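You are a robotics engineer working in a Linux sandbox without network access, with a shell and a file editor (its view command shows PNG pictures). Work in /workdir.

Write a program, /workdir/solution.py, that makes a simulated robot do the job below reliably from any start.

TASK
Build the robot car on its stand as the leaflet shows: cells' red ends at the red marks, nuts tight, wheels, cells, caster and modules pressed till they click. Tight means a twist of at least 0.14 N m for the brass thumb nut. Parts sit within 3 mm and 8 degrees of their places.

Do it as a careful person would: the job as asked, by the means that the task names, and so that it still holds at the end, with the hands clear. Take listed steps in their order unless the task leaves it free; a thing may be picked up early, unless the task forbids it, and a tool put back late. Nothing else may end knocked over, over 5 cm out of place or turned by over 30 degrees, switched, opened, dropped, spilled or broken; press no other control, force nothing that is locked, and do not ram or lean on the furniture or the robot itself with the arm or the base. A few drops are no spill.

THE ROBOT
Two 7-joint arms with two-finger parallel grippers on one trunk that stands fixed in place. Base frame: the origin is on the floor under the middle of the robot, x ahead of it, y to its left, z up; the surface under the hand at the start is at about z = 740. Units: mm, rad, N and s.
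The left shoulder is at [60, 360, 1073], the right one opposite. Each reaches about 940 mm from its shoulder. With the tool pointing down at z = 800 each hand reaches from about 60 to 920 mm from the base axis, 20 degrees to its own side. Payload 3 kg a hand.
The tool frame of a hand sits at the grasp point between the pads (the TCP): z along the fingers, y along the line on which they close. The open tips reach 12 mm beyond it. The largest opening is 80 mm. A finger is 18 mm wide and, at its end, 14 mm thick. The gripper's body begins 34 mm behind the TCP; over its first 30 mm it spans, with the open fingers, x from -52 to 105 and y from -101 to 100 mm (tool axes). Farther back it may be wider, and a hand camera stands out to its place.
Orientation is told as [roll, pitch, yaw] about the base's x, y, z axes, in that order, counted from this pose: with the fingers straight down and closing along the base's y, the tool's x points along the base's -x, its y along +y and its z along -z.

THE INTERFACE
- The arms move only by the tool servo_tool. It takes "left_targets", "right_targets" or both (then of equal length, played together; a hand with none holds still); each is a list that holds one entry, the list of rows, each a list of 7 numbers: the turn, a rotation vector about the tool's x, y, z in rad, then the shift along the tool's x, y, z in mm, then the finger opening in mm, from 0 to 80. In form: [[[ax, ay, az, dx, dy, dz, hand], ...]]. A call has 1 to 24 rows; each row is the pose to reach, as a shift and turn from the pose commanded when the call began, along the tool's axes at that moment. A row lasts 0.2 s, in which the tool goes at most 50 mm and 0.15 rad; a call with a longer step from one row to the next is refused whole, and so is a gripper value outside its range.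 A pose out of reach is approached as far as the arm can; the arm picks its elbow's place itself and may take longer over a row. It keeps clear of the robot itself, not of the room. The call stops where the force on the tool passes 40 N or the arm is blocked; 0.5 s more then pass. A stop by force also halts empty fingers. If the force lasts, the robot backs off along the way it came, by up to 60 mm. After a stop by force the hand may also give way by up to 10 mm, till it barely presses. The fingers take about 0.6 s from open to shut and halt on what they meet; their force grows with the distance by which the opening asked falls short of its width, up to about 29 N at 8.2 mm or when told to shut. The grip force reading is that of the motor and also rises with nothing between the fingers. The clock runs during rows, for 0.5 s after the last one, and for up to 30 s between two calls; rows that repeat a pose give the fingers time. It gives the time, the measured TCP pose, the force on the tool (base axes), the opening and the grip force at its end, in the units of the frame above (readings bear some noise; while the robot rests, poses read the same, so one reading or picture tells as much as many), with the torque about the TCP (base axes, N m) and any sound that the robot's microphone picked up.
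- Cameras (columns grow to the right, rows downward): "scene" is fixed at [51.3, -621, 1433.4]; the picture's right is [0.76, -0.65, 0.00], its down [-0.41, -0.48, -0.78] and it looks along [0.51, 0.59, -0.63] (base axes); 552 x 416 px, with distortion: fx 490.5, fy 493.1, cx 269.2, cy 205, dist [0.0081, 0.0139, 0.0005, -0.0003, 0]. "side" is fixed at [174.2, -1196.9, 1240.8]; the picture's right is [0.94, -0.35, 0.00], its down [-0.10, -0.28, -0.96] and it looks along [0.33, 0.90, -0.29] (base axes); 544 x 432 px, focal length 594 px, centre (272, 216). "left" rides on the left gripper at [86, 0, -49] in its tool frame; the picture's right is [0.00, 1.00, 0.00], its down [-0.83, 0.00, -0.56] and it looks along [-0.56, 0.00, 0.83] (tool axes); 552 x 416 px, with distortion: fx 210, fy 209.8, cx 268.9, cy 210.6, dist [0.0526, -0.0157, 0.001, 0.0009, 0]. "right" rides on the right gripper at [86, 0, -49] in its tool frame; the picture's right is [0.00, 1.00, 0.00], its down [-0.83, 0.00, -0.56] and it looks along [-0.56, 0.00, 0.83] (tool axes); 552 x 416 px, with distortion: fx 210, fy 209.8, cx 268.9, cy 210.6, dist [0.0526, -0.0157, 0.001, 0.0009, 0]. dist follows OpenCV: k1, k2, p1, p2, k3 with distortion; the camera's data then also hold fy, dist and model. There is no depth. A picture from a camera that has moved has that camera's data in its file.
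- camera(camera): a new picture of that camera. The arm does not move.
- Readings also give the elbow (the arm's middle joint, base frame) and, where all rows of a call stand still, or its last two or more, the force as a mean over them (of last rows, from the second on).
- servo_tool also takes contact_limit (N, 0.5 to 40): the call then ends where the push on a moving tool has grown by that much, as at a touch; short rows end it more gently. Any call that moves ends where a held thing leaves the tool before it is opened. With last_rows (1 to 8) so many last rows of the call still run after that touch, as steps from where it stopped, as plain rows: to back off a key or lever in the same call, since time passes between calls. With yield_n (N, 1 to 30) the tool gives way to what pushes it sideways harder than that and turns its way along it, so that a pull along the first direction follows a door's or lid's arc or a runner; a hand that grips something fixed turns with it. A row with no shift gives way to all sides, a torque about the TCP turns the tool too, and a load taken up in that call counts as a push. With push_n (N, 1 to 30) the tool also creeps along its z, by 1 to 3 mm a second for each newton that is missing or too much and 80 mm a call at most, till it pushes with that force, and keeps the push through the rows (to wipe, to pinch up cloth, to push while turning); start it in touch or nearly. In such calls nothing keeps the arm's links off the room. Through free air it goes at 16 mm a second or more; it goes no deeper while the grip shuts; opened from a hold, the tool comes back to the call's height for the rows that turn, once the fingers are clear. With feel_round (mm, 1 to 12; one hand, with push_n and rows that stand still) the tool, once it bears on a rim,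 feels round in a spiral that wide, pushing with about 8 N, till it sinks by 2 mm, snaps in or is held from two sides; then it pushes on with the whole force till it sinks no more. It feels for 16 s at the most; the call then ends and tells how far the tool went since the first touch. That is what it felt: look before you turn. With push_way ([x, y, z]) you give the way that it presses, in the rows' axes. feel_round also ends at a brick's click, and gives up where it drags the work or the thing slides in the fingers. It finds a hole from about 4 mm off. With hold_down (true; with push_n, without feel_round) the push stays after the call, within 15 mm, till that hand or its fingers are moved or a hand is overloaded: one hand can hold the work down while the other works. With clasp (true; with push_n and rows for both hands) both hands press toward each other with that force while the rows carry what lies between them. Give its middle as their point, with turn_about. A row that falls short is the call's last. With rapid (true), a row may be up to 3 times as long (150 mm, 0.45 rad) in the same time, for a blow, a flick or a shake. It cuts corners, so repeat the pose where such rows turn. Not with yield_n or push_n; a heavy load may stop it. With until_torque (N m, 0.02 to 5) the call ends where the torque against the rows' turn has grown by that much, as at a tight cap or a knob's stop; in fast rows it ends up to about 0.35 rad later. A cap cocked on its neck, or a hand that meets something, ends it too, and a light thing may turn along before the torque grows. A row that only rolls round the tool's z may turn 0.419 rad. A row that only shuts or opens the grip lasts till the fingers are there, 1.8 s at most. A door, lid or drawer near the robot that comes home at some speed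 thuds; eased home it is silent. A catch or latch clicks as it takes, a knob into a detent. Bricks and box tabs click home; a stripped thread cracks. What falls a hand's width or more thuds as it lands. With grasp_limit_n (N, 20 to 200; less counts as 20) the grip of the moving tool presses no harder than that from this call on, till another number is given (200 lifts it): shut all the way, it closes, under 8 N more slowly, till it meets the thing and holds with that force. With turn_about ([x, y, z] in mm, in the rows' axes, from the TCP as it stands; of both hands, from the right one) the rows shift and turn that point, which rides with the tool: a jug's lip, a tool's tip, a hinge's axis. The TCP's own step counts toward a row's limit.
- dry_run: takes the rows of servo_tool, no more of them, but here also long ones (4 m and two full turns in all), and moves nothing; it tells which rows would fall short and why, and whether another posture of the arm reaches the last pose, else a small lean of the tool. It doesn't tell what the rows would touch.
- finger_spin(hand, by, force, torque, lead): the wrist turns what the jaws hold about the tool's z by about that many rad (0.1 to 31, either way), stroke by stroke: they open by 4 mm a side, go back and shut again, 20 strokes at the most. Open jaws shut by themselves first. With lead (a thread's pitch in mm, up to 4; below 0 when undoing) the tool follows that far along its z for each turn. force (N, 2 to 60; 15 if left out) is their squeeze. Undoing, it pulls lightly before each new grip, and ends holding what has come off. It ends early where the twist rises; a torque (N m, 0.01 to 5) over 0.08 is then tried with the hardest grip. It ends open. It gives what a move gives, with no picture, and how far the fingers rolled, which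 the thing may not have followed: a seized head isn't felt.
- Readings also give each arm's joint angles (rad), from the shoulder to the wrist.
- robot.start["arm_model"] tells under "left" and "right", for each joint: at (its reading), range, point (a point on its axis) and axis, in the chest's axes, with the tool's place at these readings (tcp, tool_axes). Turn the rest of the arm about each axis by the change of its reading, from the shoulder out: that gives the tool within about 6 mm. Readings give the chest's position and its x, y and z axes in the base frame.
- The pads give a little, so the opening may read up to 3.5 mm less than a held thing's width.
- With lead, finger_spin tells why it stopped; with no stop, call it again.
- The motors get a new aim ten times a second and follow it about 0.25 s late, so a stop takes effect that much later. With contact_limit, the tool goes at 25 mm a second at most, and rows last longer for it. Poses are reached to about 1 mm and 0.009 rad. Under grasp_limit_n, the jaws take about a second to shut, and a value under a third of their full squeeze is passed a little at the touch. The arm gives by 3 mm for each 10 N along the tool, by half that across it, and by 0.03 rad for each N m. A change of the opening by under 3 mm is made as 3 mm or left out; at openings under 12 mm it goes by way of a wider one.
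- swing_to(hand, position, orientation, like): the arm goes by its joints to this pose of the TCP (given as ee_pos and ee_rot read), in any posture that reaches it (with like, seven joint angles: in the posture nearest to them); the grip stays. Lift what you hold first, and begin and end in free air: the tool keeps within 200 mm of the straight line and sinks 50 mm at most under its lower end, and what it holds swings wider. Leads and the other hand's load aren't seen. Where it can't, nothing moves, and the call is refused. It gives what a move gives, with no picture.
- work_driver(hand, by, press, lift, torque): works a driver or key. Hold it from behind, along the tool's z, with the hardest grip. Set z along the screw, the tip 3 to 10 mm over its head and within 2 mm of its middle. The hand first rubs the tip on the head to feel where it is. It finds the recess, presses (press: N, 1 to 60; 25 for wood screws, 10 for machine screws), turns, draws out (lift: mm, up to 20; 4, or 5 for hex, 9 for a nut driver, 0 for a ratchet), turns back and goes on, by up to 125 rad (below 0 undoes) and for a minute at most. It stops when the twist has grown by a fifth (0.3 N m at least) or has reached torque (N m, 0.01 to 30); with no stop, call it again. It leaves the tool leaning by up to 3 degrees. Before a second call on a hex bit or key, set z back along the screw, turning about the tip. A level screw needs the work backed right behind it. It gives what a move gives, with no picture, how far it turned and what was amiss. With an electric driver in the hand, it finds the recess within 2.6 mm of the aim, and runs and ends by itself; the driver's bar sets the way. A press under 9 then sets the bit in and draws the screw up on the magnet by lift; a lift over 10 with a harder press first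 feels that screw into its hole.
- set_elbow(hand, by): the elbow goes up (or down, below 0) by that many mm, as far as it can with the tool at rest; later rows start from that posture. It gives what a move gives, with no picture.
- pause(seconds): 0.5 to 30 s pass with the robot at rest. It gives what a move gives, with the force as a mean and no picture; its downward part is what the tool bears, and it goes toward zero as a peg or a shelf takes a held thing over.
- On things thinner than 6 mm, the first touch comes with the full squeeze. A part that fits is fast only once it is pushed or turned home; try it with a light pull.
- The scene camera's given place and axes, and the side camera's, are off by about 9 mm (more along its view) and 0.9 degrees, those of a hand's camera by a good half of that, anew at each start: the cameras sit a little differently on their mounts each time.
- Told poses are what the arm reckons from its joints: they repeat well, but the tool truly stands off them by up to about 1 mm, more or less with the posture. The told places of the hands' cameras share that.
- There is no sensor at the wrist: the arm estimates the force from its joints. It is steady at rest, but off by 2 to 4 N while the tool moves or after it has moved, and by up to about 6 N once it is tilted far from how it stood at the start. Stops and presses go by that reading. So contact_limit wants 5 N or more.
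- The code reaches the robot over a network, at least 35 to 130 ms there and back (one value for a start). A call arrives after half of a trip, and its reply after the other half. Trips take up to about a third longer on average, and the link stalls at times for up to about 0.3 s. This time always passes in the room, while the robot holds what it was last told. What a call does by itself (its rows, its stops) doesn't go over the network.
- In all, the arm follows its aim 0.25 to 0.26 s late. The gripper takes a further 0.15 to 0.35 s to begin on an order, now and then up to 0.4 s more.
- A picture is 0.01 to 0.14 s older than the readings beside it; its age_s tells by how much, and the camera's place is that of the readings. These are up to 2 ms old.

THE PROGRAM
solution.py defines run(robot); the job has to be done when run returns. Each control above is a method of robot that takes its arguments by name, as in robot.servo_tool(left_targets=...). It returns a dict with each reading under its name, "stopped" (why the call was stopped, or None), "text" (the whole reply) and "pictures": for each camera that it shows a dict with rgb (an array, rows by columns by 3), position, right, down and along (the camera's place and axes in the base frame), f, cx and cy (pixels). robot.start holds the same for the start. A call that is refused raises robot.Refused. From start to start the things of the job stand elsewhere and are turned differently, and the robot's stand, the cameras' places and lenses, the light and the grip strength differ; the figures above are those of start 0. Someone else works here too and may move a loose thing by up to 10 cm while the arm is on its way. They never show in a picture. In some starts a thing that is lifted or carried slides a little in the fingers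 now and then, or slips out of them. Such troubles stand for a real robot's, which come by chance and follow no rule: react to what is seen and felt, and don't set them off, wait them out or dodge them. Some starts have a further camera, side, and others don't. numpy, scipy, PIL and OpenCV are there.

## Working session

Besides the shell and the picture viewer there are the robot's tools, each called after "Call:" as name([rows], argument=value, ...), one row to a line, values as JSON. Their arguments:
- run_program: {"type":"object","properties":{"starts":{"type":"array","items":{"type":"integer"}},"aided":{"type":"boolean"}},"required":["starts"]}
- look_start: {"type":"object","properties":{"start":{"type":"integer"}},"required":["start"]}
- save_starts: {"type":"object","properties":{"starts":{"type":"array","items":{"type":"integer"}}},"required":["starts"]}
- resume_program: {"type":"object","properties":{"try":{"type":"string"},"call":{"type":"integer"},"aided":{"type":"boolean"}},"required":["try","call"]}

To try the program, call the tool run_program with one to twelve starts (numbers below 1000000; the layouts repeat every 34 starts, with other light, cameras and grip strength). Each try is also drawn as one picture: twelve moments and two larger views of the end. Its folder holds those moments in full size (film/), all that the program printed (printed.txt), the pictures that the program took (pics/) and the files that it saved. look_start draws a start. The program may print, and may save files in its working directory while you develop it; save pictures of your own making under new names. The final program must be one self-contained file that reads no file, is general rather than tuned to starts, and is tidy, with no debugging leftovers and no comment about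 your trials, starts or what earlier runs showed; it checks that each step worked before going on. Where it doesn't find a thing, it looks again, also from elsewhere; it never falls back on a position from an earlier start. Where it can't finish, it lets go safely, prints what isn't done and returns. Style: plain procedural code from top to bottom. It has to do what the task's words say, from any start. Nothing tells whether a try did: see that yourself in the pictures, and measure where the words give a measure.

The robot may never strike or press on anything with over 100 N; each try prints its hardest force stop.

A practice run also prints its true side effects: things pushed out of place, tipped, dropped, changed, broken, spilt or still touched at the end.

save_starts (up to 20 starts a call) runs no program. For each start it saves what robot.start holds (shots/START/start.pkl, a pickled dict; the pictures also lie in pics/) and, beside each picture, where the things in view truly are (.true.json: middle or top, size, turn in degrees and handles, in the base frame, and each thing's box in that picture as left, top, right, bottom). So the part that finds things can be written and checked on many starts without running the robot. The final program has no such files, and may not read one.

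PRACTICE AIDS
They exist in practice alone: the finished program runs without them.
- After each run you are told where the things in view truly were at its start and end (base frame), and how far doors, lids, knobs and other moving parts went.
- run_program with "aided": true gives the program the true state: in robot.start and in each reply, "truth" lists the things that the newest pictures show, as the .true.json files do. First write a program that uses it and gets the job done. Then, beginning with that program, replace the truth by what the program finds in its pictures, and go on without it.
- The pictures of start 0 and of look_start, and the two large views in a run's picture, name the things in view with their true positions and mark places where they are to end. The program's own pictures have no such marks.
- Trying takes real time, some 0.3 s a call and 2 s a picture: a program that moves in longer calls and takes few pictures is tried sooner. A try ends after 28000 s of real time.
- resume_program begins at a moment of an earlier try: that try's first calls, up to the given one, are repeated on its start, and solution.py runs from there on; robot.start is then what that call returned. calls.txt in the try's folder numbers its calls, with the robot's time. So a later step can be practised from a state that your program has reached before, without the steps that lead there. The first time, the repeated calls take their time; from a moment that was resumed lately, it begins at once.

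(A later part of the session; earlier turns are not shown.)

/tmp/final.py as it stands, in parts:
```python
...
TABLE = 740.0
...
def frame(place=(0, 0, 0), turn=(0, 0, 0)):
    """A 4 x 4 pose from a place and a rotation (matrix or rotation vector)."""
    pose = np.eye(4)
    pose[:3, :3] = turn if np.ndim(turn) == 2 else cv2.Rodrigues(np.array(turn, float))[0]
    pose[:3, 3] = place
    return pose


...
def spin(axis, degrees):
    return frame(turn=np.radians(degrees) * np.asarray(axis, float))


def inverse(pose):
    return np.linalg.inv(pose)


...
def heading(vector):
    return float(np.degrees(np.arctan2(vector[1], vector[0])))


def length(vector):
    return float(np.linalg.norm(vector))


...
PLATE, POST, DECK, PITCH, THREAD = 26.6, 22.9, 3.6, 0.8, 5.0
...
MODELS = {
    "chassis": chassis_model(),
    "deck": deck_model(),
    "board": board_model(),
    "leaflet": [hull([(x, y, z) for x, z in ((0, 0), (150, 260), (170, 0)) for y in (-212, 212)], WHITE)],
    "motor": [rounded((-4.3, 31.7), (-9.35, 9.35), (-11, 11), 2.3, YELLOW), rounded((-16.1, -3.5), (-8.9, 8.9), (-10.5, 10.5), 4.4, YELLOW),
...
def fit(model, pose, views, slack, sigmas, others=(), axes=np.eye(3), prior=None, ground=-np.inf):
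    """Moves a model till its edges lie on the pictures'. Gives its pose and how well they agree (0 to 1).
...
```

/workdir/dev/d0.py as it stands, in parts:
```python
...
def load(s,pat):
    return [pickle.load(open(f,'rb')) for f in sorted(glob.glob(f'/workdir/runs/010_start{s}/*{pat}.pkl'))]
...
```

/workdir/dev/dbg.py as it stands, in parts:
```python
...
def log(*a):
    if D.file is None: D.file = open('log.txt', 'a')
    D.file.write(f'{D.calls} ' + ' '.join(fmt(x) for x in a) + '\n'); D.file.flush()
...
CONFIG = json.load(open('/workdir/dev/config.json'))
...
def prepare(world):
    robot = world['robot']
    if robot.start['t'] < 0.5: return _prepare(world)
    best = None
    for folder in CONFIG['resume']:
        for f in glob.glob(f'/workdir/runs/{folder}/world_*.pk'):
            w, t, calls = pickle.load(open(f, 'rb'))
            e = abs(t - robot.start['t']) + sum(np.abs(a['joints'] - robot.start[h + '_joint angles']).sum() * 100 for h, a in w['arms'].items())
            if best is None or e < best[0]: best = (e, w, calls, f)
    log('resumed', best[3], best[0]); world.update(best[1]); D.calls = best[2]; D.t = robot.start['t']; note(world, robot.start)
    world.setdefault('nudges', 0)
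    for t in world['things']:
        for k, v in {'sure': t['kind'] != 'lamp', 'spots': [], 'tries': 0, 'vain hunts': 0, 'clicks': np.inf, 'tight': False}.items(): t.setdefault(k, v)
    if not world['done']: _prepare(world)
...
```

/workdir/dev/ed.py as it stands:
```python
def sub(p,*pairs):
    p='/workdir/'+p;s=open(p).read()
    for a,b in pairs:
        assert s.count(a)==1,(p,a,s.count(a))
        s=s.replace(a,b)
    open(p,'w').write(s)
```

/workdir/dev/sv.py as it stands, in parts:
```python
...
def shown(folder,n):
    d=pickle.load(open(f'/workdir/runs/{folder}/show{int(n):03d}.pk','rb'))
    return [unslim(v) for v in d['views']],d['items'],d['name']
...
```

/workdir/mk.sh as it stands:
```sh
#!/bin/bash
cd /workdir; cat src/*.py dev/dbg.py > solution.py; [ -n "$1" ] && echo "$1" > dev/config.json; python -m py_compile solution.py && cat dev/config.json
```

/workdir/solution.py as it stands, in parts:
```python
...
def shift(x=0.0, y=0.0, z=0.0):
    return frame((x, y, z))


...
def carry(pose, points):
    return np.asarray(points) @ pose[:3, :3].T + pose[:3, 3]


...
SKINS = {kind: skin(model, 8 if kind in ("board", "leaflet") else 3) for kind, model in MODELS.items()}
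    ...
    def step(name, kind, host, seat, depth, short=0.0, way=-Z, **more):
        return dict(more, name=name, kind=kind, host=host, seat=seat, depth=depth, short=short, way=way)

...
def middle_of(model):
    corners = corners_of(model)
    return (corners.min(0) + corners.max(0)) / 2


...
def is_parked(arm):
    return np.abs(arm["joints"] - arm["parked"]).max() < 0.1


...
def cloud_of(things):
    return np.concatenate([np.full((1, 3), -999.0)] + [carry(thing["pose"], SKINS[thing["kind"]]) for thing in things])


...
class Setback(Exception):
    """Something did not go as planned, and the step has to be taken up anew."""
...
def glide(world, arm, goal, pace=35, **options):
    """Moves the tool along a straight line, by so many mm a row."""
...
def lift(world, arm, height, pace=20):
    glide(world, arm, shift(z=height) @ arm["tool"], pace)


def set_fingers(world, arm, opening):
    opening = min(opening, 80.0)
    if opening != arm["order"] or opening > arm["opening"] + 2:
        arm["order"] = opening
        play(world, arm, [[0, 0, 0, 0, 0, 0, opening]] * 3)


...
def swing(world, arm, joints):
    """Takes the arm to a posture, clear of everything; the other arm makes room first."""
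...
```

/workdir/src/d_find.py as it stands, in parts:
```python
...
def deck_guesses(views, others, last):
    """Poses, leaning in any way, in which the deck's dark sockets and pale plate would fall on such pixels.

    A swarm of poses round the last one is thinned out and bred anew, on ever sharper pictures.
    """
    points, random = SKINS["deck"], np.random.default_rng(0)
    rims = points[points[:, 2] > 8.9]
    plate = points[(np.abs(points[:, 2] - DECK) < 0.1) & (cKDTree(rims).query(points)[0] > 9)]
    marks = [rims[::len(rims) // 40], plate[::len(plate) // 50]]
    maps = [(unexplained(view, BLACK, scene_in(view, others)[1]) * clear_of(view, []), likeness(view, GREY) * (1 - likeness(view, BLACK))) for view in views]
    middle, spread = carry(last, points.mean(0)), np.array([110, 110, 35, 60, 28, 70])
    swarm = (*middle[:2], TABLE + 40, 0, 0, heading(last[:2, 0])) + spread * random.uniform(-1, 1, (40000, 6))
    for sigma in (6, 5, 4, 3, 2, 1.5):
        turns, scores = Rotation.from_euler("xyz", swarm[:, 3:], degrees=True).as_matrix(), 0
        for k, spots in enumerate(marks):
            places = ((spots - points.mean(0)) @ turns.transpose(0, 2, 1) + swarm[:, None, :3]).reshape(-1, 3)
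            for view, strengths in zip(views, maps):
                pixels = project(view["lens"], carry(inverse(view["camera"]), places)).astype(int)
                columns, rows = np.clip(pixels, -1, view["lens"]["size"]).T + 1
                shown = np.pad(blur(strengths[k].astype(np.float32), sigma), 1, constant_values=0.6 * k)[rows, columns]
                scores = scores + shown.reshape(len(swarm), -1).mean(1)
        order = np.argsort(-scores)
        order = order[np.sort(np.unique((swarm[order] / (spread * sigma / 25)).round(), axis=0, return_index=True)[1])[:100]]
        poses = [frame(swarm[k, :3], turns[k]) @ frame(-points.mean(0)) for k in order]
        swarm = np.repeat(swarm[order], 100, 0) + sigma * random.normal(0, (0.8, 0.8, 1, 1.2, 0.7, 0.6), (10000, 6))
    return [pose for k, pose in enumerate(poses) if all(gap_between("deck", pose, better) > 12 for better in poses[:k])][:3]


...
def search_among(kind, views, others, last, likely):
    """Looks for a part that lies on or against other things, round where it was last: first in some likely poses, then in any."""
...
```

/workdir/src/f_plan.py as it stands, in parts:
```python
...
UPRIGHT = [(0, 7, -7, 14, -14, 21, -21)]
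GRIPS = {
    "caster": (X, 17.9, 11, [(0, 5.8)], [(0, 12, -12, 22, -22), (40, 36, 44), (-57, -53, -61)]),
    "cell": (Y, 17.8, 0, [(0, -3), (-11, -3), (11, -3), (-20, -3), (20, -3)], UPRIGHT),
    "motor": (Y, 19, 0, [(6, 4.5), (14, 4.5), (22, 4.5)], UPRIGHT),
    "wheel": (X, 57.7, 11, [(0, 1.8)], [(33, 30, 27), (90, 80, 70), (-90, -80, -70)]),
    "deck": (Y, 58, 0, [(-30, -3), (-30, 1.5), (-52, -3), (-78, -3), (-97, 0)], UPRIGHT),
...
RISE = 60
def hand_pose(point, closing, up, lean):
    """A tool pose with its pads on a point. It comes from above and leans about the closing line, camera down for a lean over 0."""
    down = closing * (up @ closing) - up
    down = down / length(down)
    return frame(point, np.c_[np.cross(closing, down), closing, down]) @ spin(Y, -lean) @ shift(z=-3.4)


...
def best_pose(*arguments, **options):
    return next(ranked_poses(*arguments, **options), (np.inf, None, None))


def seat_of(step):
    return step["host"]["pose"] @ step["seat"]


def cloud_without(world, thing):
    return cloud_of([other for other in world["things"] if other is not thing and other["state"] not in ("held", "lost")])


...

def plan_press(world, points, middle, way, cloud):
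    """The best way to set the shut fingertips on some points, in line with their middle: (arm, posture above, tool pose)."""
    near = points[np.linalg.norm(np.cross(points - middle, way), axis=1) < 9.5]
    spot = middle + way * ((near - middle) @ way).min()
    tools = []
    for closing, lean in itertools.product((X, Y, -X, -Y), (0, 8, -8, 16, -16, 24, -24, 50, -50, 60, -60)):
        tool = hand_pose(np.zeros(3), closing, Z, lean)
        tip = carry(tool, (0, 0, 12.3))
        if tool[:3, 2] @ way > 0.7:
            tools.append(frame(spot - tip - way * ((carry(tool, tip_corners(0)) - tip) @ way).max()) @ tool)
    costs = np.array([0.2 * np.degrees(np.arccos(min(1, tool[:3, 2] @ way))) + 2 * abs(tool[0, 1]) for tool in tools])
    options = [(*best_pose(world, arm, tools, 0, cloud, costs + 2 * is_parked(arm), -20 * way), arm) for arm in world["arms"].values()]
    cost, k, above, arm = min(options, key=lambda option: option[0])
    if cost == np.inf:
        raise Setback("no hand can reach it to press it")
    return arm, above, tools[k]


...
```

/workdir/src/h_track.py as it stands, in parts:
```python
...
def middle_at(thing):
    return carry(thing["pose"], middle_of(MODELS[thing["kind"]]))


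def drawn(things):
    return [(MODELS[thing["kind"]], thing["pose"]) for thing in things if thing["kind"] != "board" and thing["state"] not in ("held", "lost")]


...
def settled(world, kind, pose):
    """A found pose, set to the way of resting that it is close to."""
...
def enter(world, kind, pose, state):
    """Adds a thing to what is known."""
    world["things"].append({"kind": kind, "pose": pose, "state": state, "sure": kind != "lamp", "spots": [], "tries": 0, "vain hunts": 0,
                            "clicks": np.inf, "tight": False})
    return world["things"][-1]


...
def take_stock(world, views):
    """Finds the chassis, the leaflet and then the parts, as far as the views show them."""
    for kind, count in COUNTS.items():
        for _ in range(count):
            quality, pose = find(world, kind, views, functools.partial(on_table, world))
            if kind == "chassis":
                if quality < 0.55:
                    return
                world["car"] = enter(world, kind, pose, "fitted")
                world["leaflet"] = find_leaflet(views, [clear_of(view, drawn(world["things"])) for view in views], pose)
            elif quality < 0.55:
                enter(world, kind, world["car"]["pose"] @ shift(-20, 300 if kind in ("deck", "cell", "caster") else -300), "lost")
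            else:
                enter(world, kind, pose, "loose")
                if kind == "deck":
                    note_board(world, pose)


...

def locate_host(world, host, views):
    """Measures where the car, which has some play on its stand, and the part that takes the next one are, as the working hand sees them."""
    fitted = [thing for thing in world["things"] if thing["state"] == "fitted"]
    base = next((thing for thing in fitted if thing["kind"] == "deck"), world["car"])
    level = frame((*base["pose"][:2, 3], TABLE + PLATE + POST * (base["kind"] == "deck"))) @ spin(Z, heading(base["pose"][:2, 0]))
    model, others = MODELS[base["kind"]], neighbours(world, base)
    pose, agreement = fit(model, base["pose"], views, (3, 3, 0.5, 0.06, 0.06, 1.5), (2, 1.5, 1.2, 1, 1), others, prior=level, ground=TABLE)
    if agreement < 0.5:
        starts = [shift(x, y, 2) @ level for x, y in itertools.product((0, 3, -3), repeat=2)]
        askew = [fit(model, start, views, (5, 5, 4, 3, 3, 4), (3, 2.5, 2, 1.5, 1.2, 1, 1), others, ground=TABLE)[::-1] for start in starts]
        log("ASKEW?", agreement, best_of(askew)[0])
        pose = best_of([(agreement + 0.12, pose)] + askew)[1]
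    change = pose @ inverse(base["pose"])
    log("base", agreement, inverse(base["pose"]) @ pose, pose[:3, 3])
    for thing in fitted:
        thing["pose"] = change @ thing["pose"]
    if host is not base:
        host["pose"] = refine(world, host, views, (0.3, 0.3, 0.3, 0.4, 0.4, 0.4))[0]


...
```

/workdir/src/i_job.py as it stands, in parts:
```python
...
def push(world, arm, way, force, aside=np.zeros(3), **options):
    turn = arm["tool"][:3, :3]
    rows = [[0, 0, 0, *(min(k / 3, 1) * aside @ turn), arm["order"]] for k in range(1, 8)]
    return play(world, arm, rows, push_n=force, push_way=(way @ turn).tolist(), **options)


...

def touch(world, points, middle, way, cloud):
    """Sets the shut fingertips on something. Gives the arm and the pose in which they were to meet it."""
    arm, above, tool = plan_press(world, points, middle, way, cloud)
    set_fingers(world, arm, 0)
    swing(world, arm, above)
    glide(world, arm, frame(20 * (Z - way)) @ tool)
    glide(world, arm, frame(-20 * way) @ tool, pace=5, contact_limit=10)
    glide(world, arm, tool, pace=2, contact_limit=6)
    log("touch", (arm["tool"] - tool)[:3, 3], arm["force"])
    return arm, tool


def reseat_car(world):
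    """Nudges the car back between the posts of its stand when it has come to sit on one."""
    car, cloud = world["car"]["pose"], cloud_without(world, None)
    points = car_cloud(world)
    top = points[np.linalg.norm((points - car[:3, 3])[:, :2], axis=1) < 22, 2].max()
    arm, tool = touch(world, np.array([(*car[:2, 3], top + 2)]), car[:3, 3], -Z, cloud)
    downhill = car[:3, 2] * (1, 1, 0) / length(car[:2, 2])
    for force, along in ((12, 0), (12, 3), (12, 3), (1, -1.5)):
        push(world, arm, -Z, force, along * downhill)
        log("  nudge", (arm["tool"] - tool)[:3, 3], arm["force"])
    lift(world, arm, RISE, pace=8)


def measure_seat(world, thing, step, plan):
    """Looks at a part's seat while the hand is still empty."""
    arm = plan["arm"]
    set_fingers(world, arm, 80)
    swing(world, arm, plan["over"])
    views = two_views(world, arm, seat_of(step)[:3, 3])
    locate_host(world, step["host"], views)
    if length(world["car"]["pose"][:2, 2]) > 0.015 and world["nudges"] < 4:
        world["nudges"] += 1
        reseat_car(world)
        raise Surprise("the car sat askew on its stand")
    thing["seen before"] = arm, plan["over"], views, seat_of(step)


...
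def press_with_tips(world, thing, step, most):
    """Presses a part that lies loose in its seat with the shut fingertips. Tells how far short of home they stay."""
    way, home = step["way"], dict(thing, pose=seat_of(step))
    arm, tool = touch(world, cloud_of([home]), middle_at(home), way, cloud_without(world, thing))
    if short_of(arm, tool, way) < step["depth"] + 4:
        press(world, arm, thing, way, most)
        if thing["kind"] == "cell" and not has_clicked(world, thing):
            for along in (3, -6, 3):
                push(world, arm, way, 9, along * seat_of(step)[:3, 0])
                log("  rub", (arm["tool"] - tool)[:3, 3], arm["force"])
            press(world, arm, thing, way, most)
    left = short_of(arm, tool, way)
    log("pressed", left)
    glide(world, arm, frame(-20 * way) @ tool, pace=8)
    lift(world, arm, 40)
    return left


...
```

```bash
cd /workdir; grep -vE "find |there |show |found|hover|down|shut|first" runs/022_start41/log.txt | cut -c1-140 | tail -32
```

```text
369 load 0.85 px 0.69 [-0.4 0.0 -0.1 | -0.0 -0.3 -0.0] tight [-0.0 -0.1 -0.5 | 0.3 -0.9 -0.2]
371 set (0.4 -0.0 0.5) (0.4 -3.8 -0.1)
375 laid [405.6 164.9 769.0 | 69.0 69.5 69.1]
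375 rests [405.0 163.8 769.0 | 69.3 69.4 69.6] loose True
375 PLAN fit left  lean 0>0 w 57.7 cost 3 (405.0 163.8 769.0) (708.8 -23.1 777.1)
385 ASKEW? 0.28 0.54
385 base 0.28 [0.7 1.2 2.9 | -1.8 0.6 1.2] (675.8 32.1 768.7)
391 touch (0.3 0.3 0.7) (1.8 -2.3 1.2)
392   nudge (0.9 -0.4 -2.0) (-3.1 -1.8 11.4)
393   nudge (1.4 0.9 -2.3) (-3.8 -4.8 10.7)
394   nudge (1.5 2.8 -2.7) (-3.6 -6.8 10.9)
395   nudge (1.2 4.2 -2.5) (-0.3 -4.0 2.0)
396 SETBACK the car sat askew on its stand
397 PLAN fit left  lean 0>3 w 57.7 cost 3 (405.0 163.8 769.0) (710.7 -20.7 782.4)
404 ASKEW? 0.46 0.56
404 base 0.46 [0.3 0.2 -1.1 | 1.5 -0.5 0.6] (676.1 32.3 767.6)
422 load 0.62 px 1.29 [-0.8 -0.1 -0.1 | -0.0 -0.2 0.6] tight [-0.0 -0.1 -0.8 | 0.0 -1.5 -0.3]
425 load 0.46 px 3.87 [-2.3 -0.2 -0.3 | -0.0 -1.2 0.0] tight [-2.3 -0.2 -0.7 | -0.0 -1.4 -0.7]
425 ASKEW? 0.43 0.52
425 base 0.43 [0.2 -0.3 0.5 | -0.1 -0.1 -0.2] (676.3 32.1 768.1)
428 aim [-0.2 -0.2 1.0 | -0.0 0.4 0.2] (2.1 -3.1 1.0)
429 in (0.6 -2.8 0.6) (1.7 -4.6 0.4)
430   press 5 (0.0 0.0 -0.1) (1.5 -4.2 1.0) 56.90
431   press 9 (0.2 0.5 0.4) (3.8 -8.5 0.7) 56.90
432   press 13 (0.1 1.5 0.9) (4.7 -10.9 1.2) 56.90
433   press 17 (1.1 2.8 1.7) (9.6 -16.9 1.7) 56.90
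434 SOUND heard: snap
434   press 21 (0.9 4.3 2.8) (13.5 -20.5 2.6) 56.90
435   eased (-0.8 -0.4 -1.0) (-0.3 -2.1 1.4)
439 DONE right wheel
439 === deck t=702 cpu=32 real=759
439 END t=702 cpu=32 real=759
```

```bash
cd /workdir; python - <<'E'
import sys;sys.path.insert(0,'dev')
from ed import sub
sub('src/i_job.py',('''    for force, along in ((12, 0), (12, 3), (12, 3), (1, -1.5)):
        push(world, arm, -Z, force, along * downhill)
        log("  nudge", (arm["tool"] - tool)[:3, 3], arm["force"])
''','''    push(world, arm, -Z, 12)
    for move in (7 * downhill, -4 * downhill, -7 * X, 7 * X, 7 * X, -7 * X, 7 * downhill, -4 * downhill):
        push(world, arm, -Z, 12, move)
        log("  nudge", (arm["tool"] - tool)[:3, 3], arm["force"])
    push(world, arm, -Z, 1)
'''),('''    """Nudges the car back between the posts of its stand when it has come to sit on one."""''','''    """Rubs the car to and fro when it has come to sit on a post of its stand, so that it drops back between the posts."""'''))
E
./mk.sh '{"final_look":1,"resume":["022_start41"],"until":"front nut"}'
```

```text
{"final_look":1,"resume":["022_start41"],"until":"front nut"}
```

Call:
resume_program(try="022_start41", call=439)

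```text
start 41: the program ran to its end; ended at 1039 s after 202 calls; force stops 0; side effects: none; picture: runs/023_start41/film.png
truly, at the start (base frame, mm): gear motor middle [644.0, 439.0, 751.0], turned -14.0 degrees; gear motor middle [602.0, -66.0, 751.0], turned -16.0 degrees; upper deck middle [666.0, 243.0, 762.0], turned -95.0 degrees; lithium cell middle [598.0, 358.0, 756.0], turned 39.0 degrees; lithium cell middle [456.0, 338.0, 749.0], turned 127.0 degrees; ball caster middle [710.0, 349.0, 760.0], turned -61.0 degrees; car wheel middle [540.0, 523.0, 750.0], turned -133.0 degrees; car wheel middle [689.0, -130.0, 750.0], turned -71.0 degrees; brass thumb nut middle [772.0, -11.0, 747.0], turned -119.0 degrees; brass thumb nut middle [800.0, -180.0, 747.0], turned -169.0 degrees; car controller middle [553.0, -256.0, 747.0], turned -47.0 degrees; steering servo middle [443.0, 5.0, 747.0], turned 175.0 degrees; headlamp middle [506.0, -371.0, 746.0], turned -150.0 degrees; headlamp middle [626.0, -295.0, 746.0], turned 104.0 degrees; car buzzer middle [743.0, -56.0, 747.0], turned -121.0 degrees; radio module middle [855.0, -282.0, 744.0], turned 65.0 degrees
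truly, at the end (base frame, mm): gear motor middle [688.0, 79.0, 781.0], turned 2.0 degrees; gear motor middle [691.0, -14.0, 782.0], turned 2.0 degrees; upper deck middle [653.0, 32.0, 797.0], turned -88.0 degrees; lithium cell middle [684.0, 45.0, 779.0], turned -89.0 degrees; lithium cell middle [685.0, 20.0, 780.0], turned -88.0 degrees; ball caster middle [591.0, 29.0, 768.0], turned -117.0 degrees; car wheel middle [713.0, -31.0, 782.0], turned -2.0 degrees; car wheel middle [708.0, 98.0, 780.0], turned -5.0 degrees; brass thumb nut middle [772.0, -11.0, 747.0], turned -119.0 degrees; brass thumb nut middle [800.0, -180.0, 747.0], turned -169.0 degrees; car controller middle [553.0, -256.0, 747.0], turned -47.0 degrees; steering servo middle [443.0, 5.0, 747.0], turned 175.0 degrees; headlamp middle [506.0, -371.0, 746.0], turned -150.0 degrees; headlamp middle [626.0, -295.0, 746.0], turned 104.0 degrees; car buzzer middle [800.0, -62.0, 747.0], turned 14.0 degrees; radio module middle [855.0, -282.0, 744.0], turned 65.0 degrees
```

```bash
cd /workdir; grep -vE "find |there |show |found|hover|down|shut|first" runs/023_start41/log.txt | cut -c1-140 | tail -52
```

```text
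467 in (0.3 -0.1 1.0) (2.2 -2.5 1.5)
477 base 0.55 [-0.1 -0.6 -2.3 | 0.4 -0.1 0.1] (677.3 31.9 766.6)
477 check 0.75 [0.7 0.9 3.3 | -3.1 0.1 -0.1] 6.36
483 touch (-0.2 -0.6 3.4) (0.3 -3.1 2.3)
484   press 5 (0.2 -0.2 0.0) (-0.3 -3.0 4.5) 0.00
485   press 9 (0.2 -0.2 0.0) (-0.3 -3.2 9.5) 0.00
486   press 13 (0.3 -0.2 -0.1) (-2.0 -1.9 13.1) 0.00
487   eased (-0.2 0.1 1.0) (0.6 -2.9 1.1)
487 pressed 4.43
497 change 1.06 [677.6 33.7 793.4 | -3.8 -0.3 2.1]
503 base 0.60 [0.0 0.3 0.5 | -0.1 0.0 0.0] (677.3 32.2 767.1)
503 check 0.83 [0.5 1.6 3.4 | -3.8 -0.2 -0.3] 7.28
509 touch (0.2 -1.7 2.8) (0.0 -4.4 5.8)
510   press 5 (0.0 0.1 0.0) (0.7 -3.4 5.8) 0.00
511   press 9 (0.0 0.1 -0.1) (-1.1 -2.2 9.7) 0.00
512   press 13 (0.2 0.0 -0.1) (-2.9 -1.3 13.6) 0.00
513   eased (-0.9 0.8 1.4) (1.6 -1.5 1.1)
513 pressed 4.25
524 change 1.07 [677.3 34.1 793.0 | -3.6 -0.2 2.1]
530 near 1.02
530 PLAN set left  lean 3>3 w 58 cost 4 (676.9 34.0 793.6) (379.4 191.9 743.2)
536 near 0.93
544 STOPPED servo_tool stopped in row 4 (left hand): the held thing left the tool; the commanded pose is now the measured one
544 SETBACK it slipped out of the fingers
556 change 1.07 [677.8 34.0 792.8 | -3.8 -0.2 2.3]
562 near 1.02
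562 PLAN set left  lean 3>3 w 58 cost 4 (677.4 33.9 792.4) (379.4 191.9 743.2)
568 near 0.91
579 load 0.67 px 3.60 [-0.4 0.1 0.8 | 0.2 -0.5 0.1] tight [-0.2 -0.2 0.6 | 0.3 0.2 -0.1]
581 set (0.2 -0.4 0.1) (1.3 -1.6 1.8)
585 laid [379.4 191.6 740.0 | -0.0 0.0 150.0]
585 rests [379.5 192.0 740.0 | -0.0 0.0 149.8] loose True
585 PLAN fit right  lean -7>-7 w 58 cost 8 (379.5 192.0 740.0) (677.3 32.3 790.0)
593 base 0.61 [-0.1 -0.3 1.1 | -0.2 -0.0 -0.1] (677.1 31.9 768.2)
612 load 0.59 px 7.94 [-0.6 0.1 4.3 | 0.4 -3.6 0.0] tight [-0.5 0.1 3.7 | 0.3 -4.1 0.1]
612 base 0.63 [-0.0 -0.1 0.0 | -0.0 -0.0 -0.0] (677.1 31.9 768.2)
615 aim [0.3 -0.1 0.2 | 0.3 0.3 0.0] (1.0 -1.1 -0.2)
616 in (-0.1 -0.6 1.9) (1.6 0.0 1.5)
617   press 5 (-0.2 0.0 -0.7) (0.8 -0.7 3.9) 56.90
618   press 9 (0.1 0.2 -0.7) (-1.1 -1.8 9.2) 56.90
619   eased (0.1 0.2 -0.5) (1.2 0.5 0.2)
629 base 0.51 [1.3 -1.1 0.5 | 0.3 -0.0 -0.7] (678.5 30.8 768.7)
629 check 0.77 [0.3 2.0 2.6 | -2.9 -0.0 0.6] 5.93
635 touch (0.1 0.1 2.2) (-2.4 -1.6 2.8)
636   press 5 (0.0 0.1 -0.1) (-3.1 -1.9 4.5) 0.00
637   press 9 (0.0 0.2 -0.3) (-5.6 -3.4 9.9) 0.00
638   press 13 (-0.2 -0.2 -0.5) (-5.3 -3.0 12.8) 0.00
639   eased (-0.1 -0.2 -0.3) (-1.3 -0.8 1.3)
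639 pressed 1.85
641 DONE deck
641 === front nut t=1039 cpu=72 real=692
641 END t=1039 cpu=72 real=692
```

```bash
cd /workdir/dev; export OMP_NUM_THREADS=1 OPENBLAS_NUM_THREADS=1; cat > t49.py <<'E'
from sv import *
import os
for folder in sys.argv[1:]:
  out=[]
  for f in sorted(glob.glob(f'/workdir/runs/{folder}/show*.pk')):
    d=pickle.load(open(f,'rb'))
    if len(d['views'])!=3 or not d['items'] or d['views'][2]['hand'][1:]==[]: continue
    vs,items,name=shown(folder,f[-6:-3])
    if name not in('right motor','left wheel','right wheel','deck','front nut','rear nut','controller','radio'): continue
    kind='chassis' if name in ('right motor','left wheel','right wheel','deck') else 'deck'
    k=[i for i,(kk,_) in enumerate(items) if kk==kind][0];P=items[k][1];others=[(MODELS[kk],p) for i,(kk,p) in enumerate(items) if i!=k]
    level = frame((*P[:2, 3], TABLE + PLATE + POST * (kind == "deck"))) @ spin(Z, heading(P[:2, 0]))
    p0,a0=fit(MODELS[kind],P,vs[:2],(3, 3, 0.5, 0.06, 0.06, 1.5), (2, 1.5, 1.2, 1, 1), others, prior=level, ground=TABLE)
    p,a=fit(MODELS[kind],p0,vs[:2],(4,4,3,3,3,3),(2.5,2,1.5,1.2,1,1),others,ground=TABLE)
    t=np.degrees(p[:2,2]);out.append(f'{name[:1]+name.split()[-1][:2]} {a0*100:.0f}>{a*100:.0f} {t[0]:.1f},{t[1]:.1f} z{p[2,3]-level[2,3]:.1f}')
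  print(folder,' | '.join(out))
E
python t49.py 021_start34 021_start36 021_start39 021_start43 021_start47 > /tmp/a.txt & python t49.py 021_start46 021_start44 022_start41 023_start41; wait; cat /tmp/a.txt
```

```text
021_start46 rmo 77>78 0.3,0.1 z0.2 | lwh 33>56 -0.3,2.2 z1.7 | rwh 71>72 0.5,0.4 z-2.0 | dde 72>73 0.4,0.1 z-1.1 | fnu 82>83 0.5,0.1 z0.5 | rnu 82>82 0.7,-0.1 z0.2 | cco 81>81 0.1,-0.0 z0.7 | rra 75>75 0.3,-0.5 z-0.8
021_start44 rmo 77>77 -0.2,0.0 z0.3 | rmo 75>74 0.0,0.2 z-1.2 | lwh 69>72 0.3,0.3 z-0.7 | rwh 65>64 0.1,0.1 z-1.4
022_start41 rwh 45>54 0.1,2.7 z0.8
023_start41 dde 64>75 -0.3,3.4 z3.2 | dde 63>70 0.0,3.0 z2.7
021_start34 rmo 77>77 0.2,0.1 z0.2 | lwh 62>63 0.0,-0.2 z-0.6 | rwh 68>68 0.1,-0.2 z0.4 | dde 77>76 0.3,0.0 z0.5 | fnu 74>73 0.9,-0.3 z-1.7 | rnu 79>80 0.6,-0.3 z0.8 | cco 83>85 0.5,-0.1 z0.1 | rra 78>78 0.2,-0.0 z-0.1
021_start36 rmo 77>78 0.4,0.2 z1.3 | lwh 70>71 0.5,-0.0 z-0.5 | rwh 66>68 -0.1,-0.5 z1.3 | dde 75>76 -0.2,-0.5 z0.4 | fnu 83>83 0.6,0.1 z1.9 | rnu 80>82 0.5,-0.1 z2.3 | cco 81>82 0.0,-0.4 z0.2 | rra 82>82 0.2,0.4 z0.7
021_start39 rmo 76>76 0.3,0.1 z0.4 | lwh 67>70 0.5,0.3 z-1.2 | rwh 71>71 0.0,-0.5 z1.3 | dde 73>74 0.7,-0.1 z-1.3 | fnu 78>81 0.8,0.2 z0.6 | rnu 80>85 0.8,-0.1 z0.9 | cco 81>82 0.7,-0.1 z-0.2 | rra 85>86 0.4,0.8 z0.1
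021_start43 rmo 74>75 0.4,0.1 z-0.5 | lwh 67>67 0.1,0.3 z-1.7 | rwh 60>59 0.1,-0.1 z-1.0 | dde 67>65 0.2,0.0 z-0.8 | fnu 89>89 0.4,-0.1 z0.2 | rnu 84>85 0.5,0.3 z-0.7 | cco 80>80 0.1,0.1 z-0.3 | rra 83>83 0.2,0.8 z0.1
021_start47 rmo 73>72 0.3,0.2 z1.8 | lwh 63>63 0.2,0.2 z0.0 | rwh 63>64 0.2,-0.2 z0.4 | dde 77>77 0.4,0.2 z-0.7 | fnu 79>71 1.4,0.6 z-1.7 | rnu 58>53 1.1,-0.4 z3.2 | cco 83>83 0.2,-0.0 z1.2 | rra 86>86 -0.1,0.6 z0.5
```

```bash
cd /workdir; python - <<'E'
import sys;sys.path.insert(0,'dev')
from ed import sub
s=open('src/h_track.py').read()
old=s[s.index('    if agreement < 0.5:\n        starts'):s.index('    change = pose @ inverse(base["pose"])')]
sub('src/h_track.py',(old,'''    leaning, better = fit(model, pose, views, (4, 4, 3, 3, 3, 3), (2.5, 2, 1.5, 1.2, 1, 1), others, ground=TABLE)
    if length(leaning[:2, 2]) > 0.02 and better > agreement + 0.03:
        log("ASKEW", better, np.degrees(leaning[:2, 2]))
        pose = leaning
'''))
sub('src/i_job.py',('''length(world["car"]["pose"][:2, 2]) > 0.015''','''length(world["car"]["pose"][:2, 2]) > 0.018'''))
E
./mk.sh '{"final_look":1,"resume":["022_start41"],"until":"front nut"}'
```

```text
{"final_look":1,"resume":["022_start41"],"until":"front nut"}
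```

Call:
resume_program(try="022_start41", call=439)

```text
start 41: the program ran to its end; ended at 924 s after 126 calls; force stops 0; side effects: none; picture: runs/024_start41/film.png
truly, at the start (base frame, mm): gear motor middle [644.0, 439.0, 751.0], turned -14.0 degrees; gear motor middle [602.0, -66.0, 751.0], turned -16.0 degrees; upper deck middle [666.0, 243.0, 762.0], turned -95.0 degrees; lithium cell middle [598.0, 358.0, 756.0], turned 39.0 degrees; lithium cell middle [456.0, 338.0, 749.0], turned 127.0 degrees; ball caster middle [710.0, 349.0, 760.0], turned -61.0 degrees; car wheel middle [540.0, 523.0, 750.0], turned -133.0 degrees; car wheel middle [689.0, -130.0, 750.0], turned -71.0 degrees; brass thumb nut middle [772.0, -11.0, 747.0], turned -119.0 degrees; brass thumb nut middle [800.0, -180.0, 747.0], turned -169.0 degrees; car controller middle [553.0, -256.0, 747.0], turned -47.0 degrees; steering servo middle [443.0, 5.0, 747.0], turned 175.0 degrees; headlamp middle [506.0, -371.0, 746.0], turned -150.0 degrees; headlamp middle [626.0, -295.0, 746.0], turned 104.0 degrees; car buzzer middle [743.0, -56.0, 747.0], turned -121.0 degrees; radio module middle [855.0, -282.0, 744.0], turned 65.0 degrees
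truly, at the end (base frame, mm): gear motor middle [687.0, 81.0, 778.0], turned 4.0 degrees; gear motor middle [693.0, -12.0, 784.0], turned 4.0 degrees; upper deck middle [653.0, 33.0, 797.0], turned -86.0 degrees; lithium cell middle [684.0, 47.0, 778.0], turned -88.0 degrees; lithium cell middle [686.0, 21.0, 780.0], turned -86.0 degrees; ball caster middle [591.0, 27.0, 769.0], turned -115.0 degrees; car wheel middle [716.0, -28.0, 784.0], turned 5.0 degrees; car wheel middle [707.0, 100.0, 777.0], turned -7.0 degrees; brass thumb nut middle [800.0, -180.0, 747.0], turned -169.0 degrees; car controller middle [553.0, -256.0, 747.0], turned -47.0 degrees; steering servo middle [443.0, 5.0, 747.0], turned 175.0 degrees; headlamp middle [506.0, -371.0, 746.0], turned -150.0 degrees; headlamp middle [626.0, -295.0, 746.0], turned 104.0 degrees; car buzzer middle [800.0, -62.0, 747.0], turned 14.0 degrees; radio module middle [855.0, -282.0, 744.0], turned 65.0 degrees; motor shield middle [669.0, -219.0, 753.0], turned -141.0 degrees
```

```bash
cd /workdir; grep -vE "find |there |show |found|hover|down|shut|first" runs/024_start41/log.txt | cut -c1-140 | head -42
```

```text
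0 resumed /workdir/runs/022_start41/world_0439.pk 0.00
439 === deck t=702 cpu=0 real=1
439 PLAN fit left  lean 0>-0 w 58 cost 3 (689.1 241.2 758.0) (676.3 32.2 791.0)
446 ASKEW 0.71 (-0.3 3.4)
446 base 0.61 [1.3 -0.2 1.8 | -3.1 -0.2 -0.0] (677.6 31.9 769.9)
452 touch (0.2 -0.5 0.2) (2.1 -4.4 1.2)
454   nudge (0.4 0.6 -4.8) (0.9 -12.9 11.8)
455   nudge (0.4 0.3 -4.9) (-1.9 -5.5 12.9)
456   nudge (-2.4 0.3 -4.9) (9.6 -7.9 11.9)
457   nudge (-1.1 0.4 -4.9) (-4.0 -4.6 10.9)
458   nudge (4.6 0.2 -4.9) (-9.5 -5.1 13.3)
459   nudge (3.4 0.6 -5.0) (5.2 -6.9 11.5)
460   nudge (3.1 4.8 -3.5) (9.2 -12.7 12.1)
461   nudge (3.2 5.0 -3.5) (7.4 -4.7 11.8)
463 SETBACK the car sat askew on its stand
464 PLAN fit left  lean 0>-3 w 58 cost 4 (689.1 241.2 758.0) (677.5 33.2 792.8)
471 ASKEW 0.72 (-0.2 3.0)
471 base 0.58 [-0.4 1.2 -0.9 | 0.4 0.1 1.0] (677.1 33.0 769.0)
477 touch (0.4 0.1 0.2) (0.1 -2.8 3.0)
479   nudge (0.4 1.8 -3.3) (1.6 -11.2 12.8)
480   nudge (0.7 1.1 -3.3) (-1.5 -4.0 12.2)
481   nudge (-2.6 1.9 -2.8) (6.9 -5.2 12.6)
482   nudge (-1.8 1.3 -3.2) (-6.6 -4.1 11.7)
483   nudge (4.4 0.1 -3.6) (-9.8 -5.4 12.1)
484   nudge (3.3 0.9 -3.6) (3.4 -7.1 13.1)
485   nudge (2.3 8.0 -3.1) (3.3 -8.9 12.6)
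486   nudge (2.2 6.7 -2.8) (1.5 -3.6 12.1)
488 SETBACK the car sat askew on its stand
489 PLAN fit left  lean 0>-3 w 58 cost 4 (689.1 241.2 758.0) (677.1 34.2 791.9)
496 ASKEW 0.73 (-0.3 3.1)
496 base 0.64 [0.8 0.4 1.0 | -0.1 -0.1 0.6] (678.0 33.5 770.0)
502 touch (0.1 0.1 -0.2) (0.3 -2.9 3.1)
504   nudge (0.6 1.8 -4.2) (-0.9 -12.5 13.8)
505   nudge (0.6 1.5 -4.3) (-1.4 -6.2 11.1)
506   nudge (-1.9 2.4 -3.8) (9.5 -6.3 13.2)
507   nudge (-1.2 1.1 -4.4) (-4.8 -4.8 11.6)
508   nudge (4.8 0.2 -4.6) (-8.8 -6.7 11.9)
509   nudge (3.8 1.2 -4.4) (8.5 -9.7 11.8)
510   nudge (2.3 7.9 -4.1) (4.6 -5.1 12.3)
511   nudge (2.5 7.0 -4.0) (1.4 -0.2 13.8)
513 SETBACK the car sat askew on its stand
514 PLAN fit left  lean 0>-3 w 58 cost 4 (689.1 241.2 758.0) (677.8 34.8 792.9)
```

```bash
cd /workdir; python - <<'E'
import sys;sys.path.insert(0,'dev')
from ed import sub
s=open('src/i_job.py').read()
old=s[s.index('def touch('):s.index('def measure_seat(')]
sub('src/i_job.py',(old,'''def reseat_car(world):
    """Shoves the car back by its studs when it has come to sit on a post of its stand, so that it drops between the posts."""
    car, stand, cloud = world["car"]["pose"], np.median(world["seated"], 0), cloud_without(world, None)
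    for stud in (50 * X, -50 * X):
        move = (carry(stand, stud) - carry(car, stud) + 20 * car[:3, 2] * (stud[0] < 0)) * (1, 1, 0)
        way = move / length(move)
        tools = [hand_pose(carry(car, stud + 37.5 * Z), sign * way, Z, lean) for sign in (1, -1) for lean in UPRIGHT[0]]
        opening = 10 + (GRIPS["nut"][1] if "front nut" in world["done"] else 4.6)
        arm, above, tool = either_hand(world, tools, opening, cloud, np.array([4 * abs(tool[2, 0]) for tool in tools]))
        set_fingers(world, arm, opening)
        swing(world, arm, above)
        glide(world, arm, shift(z=20) @ tool)
        glide(world, arm, tool, pace=4, contact_limit=7)
        glide(world, arm, frame(move + 5 * way) @ arm["tool"], pace=1, contact_limit=6)
        log("shove", move, (arm["tool"] - tool)[:3, 3], arm["force"])
        glide(world, arm, frame(move) @ tool, pace=3)
        lift(world, arm, RISE)


'''),
('''    way, home = step["way"], dict(thing, pose=seat_of(step))
    arm, tool = touch(world, cloud_of([home]), middle_at(home), way, cloud_without(world, thing))
''','''    arm, above, tool = plan_press(world, thing, step)
    way = step["way"]
    set_fingers(world, arm, 0)
    swing(world, arm, above)
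    glide(world, arm, frame(20 * (Z - way)) @ tool)
    glide(world, arm, frame(-20 * way) @ tool, pace=5, contact_limit=10)
    glide(world, arm, tool, pace=2, contact_limit=6)
    log("touch", (arm["tool"] - tool)[:3, 3], arm["force"])
'''))
sub('src/f_plan.py',('''def plan_press(world, points, middle, way, cloud):
    """The best way to set the shut fingertips on some points, in line with their middle: (arm, posture above, tool pose)."""
''','''def either_hand(world, tools, opening, cloud, costs, back=None):
    """The best of some tool poses, for whichever hand suits it: (arm, posture above, tool pose)."""
    options = [(*best_pose(world, arm, tools, opening, cloud, costs + 2 * is_parked(arm), back), arm) for arm in world["arms"].values()]
    cost, k, above, arm = min(options, key=lambda option: option[0])
    if cost == np.inf:
        raise Setback("no hand can get there")
    return arm, above, tools[k]


def plan_press(world, thing, step):
    """The best way to set the shut fingertips on the middle of a part that lies in its seat."""
    way, points = step["way"], carry(seat_of(step), SKINS[thing["kind"]])
    middle = carry(seat_of(step), middle_of(MODELS[thing["kind"]]))
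'''),
('''    options = [(*best_pose(world, arm, tools, 0, cloud, costs + 2 * is_parked(arm), -20 * way), arm) for arm in world["arms"].values()]
    cost, k, above, arm = min(options, key=lambda option: option[0])
    if cost == np.inf:
        raise Setback("no hand can reach it to press it")
    return arm, above, tools[k]
''','''    return either_hand(world, tools, 0, cloud_without(world, thing), costs, -20 * way)
'''))
sub('src/h_track.py',('''        thing["pose"] = change @ thing["pose"]
''','''        thing["pose"] = change @ thing["pose"]
    world["seated"] += [world["car"]["pose"]] * (pose is not leaning)
'''),('''                world["car"] = enter(world, kind, pose, "fitted")
''','''                world["car"], world["seated"] = enter(world, kind, pose, "fitted"), [pose]
'''))
sub('dev/dbg.py',("    world.setdefault('nudges', 0)\n","    world.setdefault('nudges', 0); world.setdefault('seated', [pickle.load(open(f, 'rb'))[0]['car']['pose'] for f in sorted(glob.glob(f\"/workdir/runs/021_start{CONFIG['resume'][0][9:]}/world_*.pk\"))[:6]])\n"))
E
./mk.sh '{"final_look":1,"resume":["022_start41"],"until":"front nut"}';python dev/lint.py solution.py
```

```text
{"final_look":1,"resume":["022_start41"],"until":"front nut"}
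undefined set()
unused {'_locate_host'}
shadow search {'floor_at'}
```

Call:
resume_program(try="022_start41", call=439)

```text
start 41: the program ran to its end; ended at 798 s after 60 calls; force stops 0; side effects: none; picture: runs/025_start41/film.png
truly, at the start (base frame, mm): gear motor middle [644.0, 439.0, 751.0], turned -14.0 degrees; gear motor middle [602.0, -66.0, 751.0], turned -16.0 degrees; upper deck middle [666.0, 243.0, 762.0], turned -95.0 degrees; lithium cell middle [598.0, 358.0, 756.0], turned 39.0 degrees; lithium cell middle [456.0, 338.0, 749.0], turned 127.0 degrees; ball caster middle [710.0, 349.0, 760.0], turned -61.0 degrees; car wheel middle [540.0, 523.0, 750.0], turned -133.0 degrees; car wheel middle [689.0, -130.0, 750.0], turned -71.0 degrees; brass thumb nut middle [772.0, -11.0, 747.0], turned -119.0 degrees; brass thumb nut middle [800.0, -180.0, 747.0], turned -169.0 degrees; car controller middle [553.0, -256.0, 747.0], turned -47.0 degrees; steering servo middle [443.0, 5.0, 747.0], turned 175.0 degrees; headlamp middle [506.0, -371.0, 746.0], turned -150.0 degrees; headlamp middle [626.0, -295.0, 746.0], turned 104.0 degrees; car buzzer middle [743.0, -56.0, 747.0], turned -121.0 degrees; radio module middle [855.0, -282.0, 744.0], turned 65.0 degrees
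truly, at the end (base frame, mm): gear motor middle [687.0, 77.0, 778.0], turned 0.0 degrees; gear motor middle [687.0, -16.0, 778.0], turned 0.0 degrees; upper deck middle [651.0, 31.0, 794.0], turned -90.0 degrees; lithium cell middle [682.0, 44.0, 776.0], turned -90.0 degrees; lithium cell middle [682.0, 19.0, 776.0], turned -90.0 degrees; ball caster middle [588.0, 31.0, 767.0], turned -119.0 degrees; car wheel middle [708.0, -34.0, 777.0], turned -5.0 degrees; car wheel middle [708.0, 95.0, 777.0], turned -5.0 degrees; brass thumb nut middle [800.0, -180.0, 747.0], turned -169.0 degrees; car controller middle [553.0, -256.0, 747.0], turned -47.0 degrees; steering servo middle [443.0, 5.0, 747.0], turned 175.0 degrees; headlamp middle [506.0, -371.0, 746.0], turned -150.0 degrees; headlamp middle [626.0, -295.0, 746.0], turned 104.0 degrees; car buzzer middle [800.0, -62.0, 747.0], turned 14.0 degrees; radio module middle [855.0, -282.0, 744.0], turned 65.0 degrees; motor shield middle [669.0, -219.0, 753.0], turned -141.0 degrees
```

```bash
cd /workdir; grep -vE "find |there |show |found|hover|down|shut|first" runs/025_start41/log.txt | cut -c1-140 | head -42
```

```text
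0 resumed /workdir/runs/022_start41/world_0439.pk 0.00
439 === deck t=702 cpu=0 real=1
439 PLAN fit left  lean 0>-0 w 58 cost 3 (689.1 241.2 758.0) (676.3 32.2 791.0)
446 ASKEW 0.71 (-0.1 3.3)
446 base 0.62 [1.2 -0.1 1.1 | -3.0 0.1 0.0] (677.5 32.0 769.2)
452 shove (-2.1 -2.3 -0.0) (-4.6 -6.0 -0.1) (2.8 -2.7 1.6)
459 shove (-2.2 1.8 0.0) (-5.2 3.1 -0.1) (0.9 -6.1 -0.7)
461 SETBACK the car sat askew on its stand
461 PLAN fit left  lean 0>3 w 58 cost 4 (689.1 241.2 758.0) (677.5 33.4 792.1)
468 base 0.61 [-1.7 0.7 -1.6 | 3.3 -0.1 -1.0] (675.8 32.6 767.5)
486 load 0.69 px 0.17 [-0.0 0.0 -0.1 | -0.1 0.0 -0.0] tight [-0.0 0.1 -0.1 | 0.2 0.2 0.3]
486 base 0.70 [-0.5 -1.0 -0.9 | 0.0 0.2 -0.7] (675.3 31.6 766.6)
488 aim [0.3 0.3 -0.1 | -0.0 -0.2 0.0] (1.2 -3.8 0.4)
489 in (0.5 -0.3 0.6) (-0.3 -3.8 3.6)
499 base 0.73 [-0.2 -0.5 -0.4 | 0.0 -0.1 -0.2] (675.1 31.1 766.3)
499 check 0.86 [0.9 0.0 1.0 | -0.8 0.4 0.0] 2.25
499 DONE deck
499 === front nut t=798 cpu=12 real=105
499 END t=798 cpu=12 real=105
```

```bash
cd /workdir; export OMP_NUM_THREADS=1 OPENBLAS_NUM_THREADS=1; python - <<'E'
import sys;sys.path.insert(0,'dev')
from ed import sub
sub('src/h_track.py',('''    change = pose @ inverse(base["pose"])
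    log("base", agreement, inverse(base["pose"]) @ pose, pose[:3, 3])
    for thing in fitted:
        thing["pose"] = change @ thing["pose"]
''','''    log("base", agreement, inverse(base["pose"]) @ pose, pose[:3, 3])
    move_car(world, pose @ inverse(base["pose"]))
'''),('''    fitted = [thing for thing in world["things"] if thing["state"] == "fitted"]
    base = next((thing for thing in fitted if thing["kind"] == "deck"), world["car"])
''','''    base = world["done"].get("deck", world["car"])
'''),('''def locate_host(''','''def move_car(world, change):
    for thing in world["things"]:
        if thing["state"] == "fitted":
            thing["pose"] = change @ thing["pose"]


def locate_host('''))
sub('src/i_job.py',('''    car, stand, cloud = world["car"]["pose"], np.median(world["seated"], 0), cloud_without(world, None)
''','''    car, stand, cloud = world["car"]["pose"], settled(world, "chassis", np.median(world["seated"], 0)), cloud_without(world, None)
'''),('''        lift(world, arm, RISE)


def measure_seat''','''        lift(world, arm, RISE)
    move_car(world, stand @ inverse(car))


def measure_seat'''))
sub('src/d_find.py',('(40000, 6)','(15000, 6)'))
E
cd dev; cat > t46.py <<'E'
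from sv import *
w,_,_=pickle.load(open('/workdir/runs/021_start44/world_0767.pk','rb'))
others=drawn([t for t in w['things'] if t['kind']!='deck'])
r=np.random.default_rng(1)
for n in (81,82):
  vs,items,_=shown('021_start44',n);t=time.time()
  print([round(search_among('deck',vs,others,frame((700,40,830)+r.uniform(-40,40,3))@spin(Z,r.uniform(-30,30)),[])[0],2) for k in range(8)],time.time()-t)
import resource;print(resource.getrusage(0).ru_maxrss)
E
python t46.py; cd ..; ./mk.sh '{"final_look":1}';python dev/lint.py solution.py; rm -f runs/02[2-5]*/show*.pk; df -h /workdir | tail -1
```

```text
[np.float64(0.84), np.float64(0.84), np.float64(0.84), np.float64(0.84), np.float64(0.84), np.float64(0.84), np.float64(0.84), np.float64(0.84)] 20.31033158302307
[np.float64(0.91), np.float64(0.91), np.float64(0.91), np.float64(0.91), np.float64(0.91), np.float64(0.91), np.float64(0.91), np.float64(0.91)] 22.082013845443726
273472
{"final_look":1}
undefined set()
unused {'_locate_host'}
shadow search {'floor_at'}
/dev/vda        252G  7.9G   74G  10% /
```

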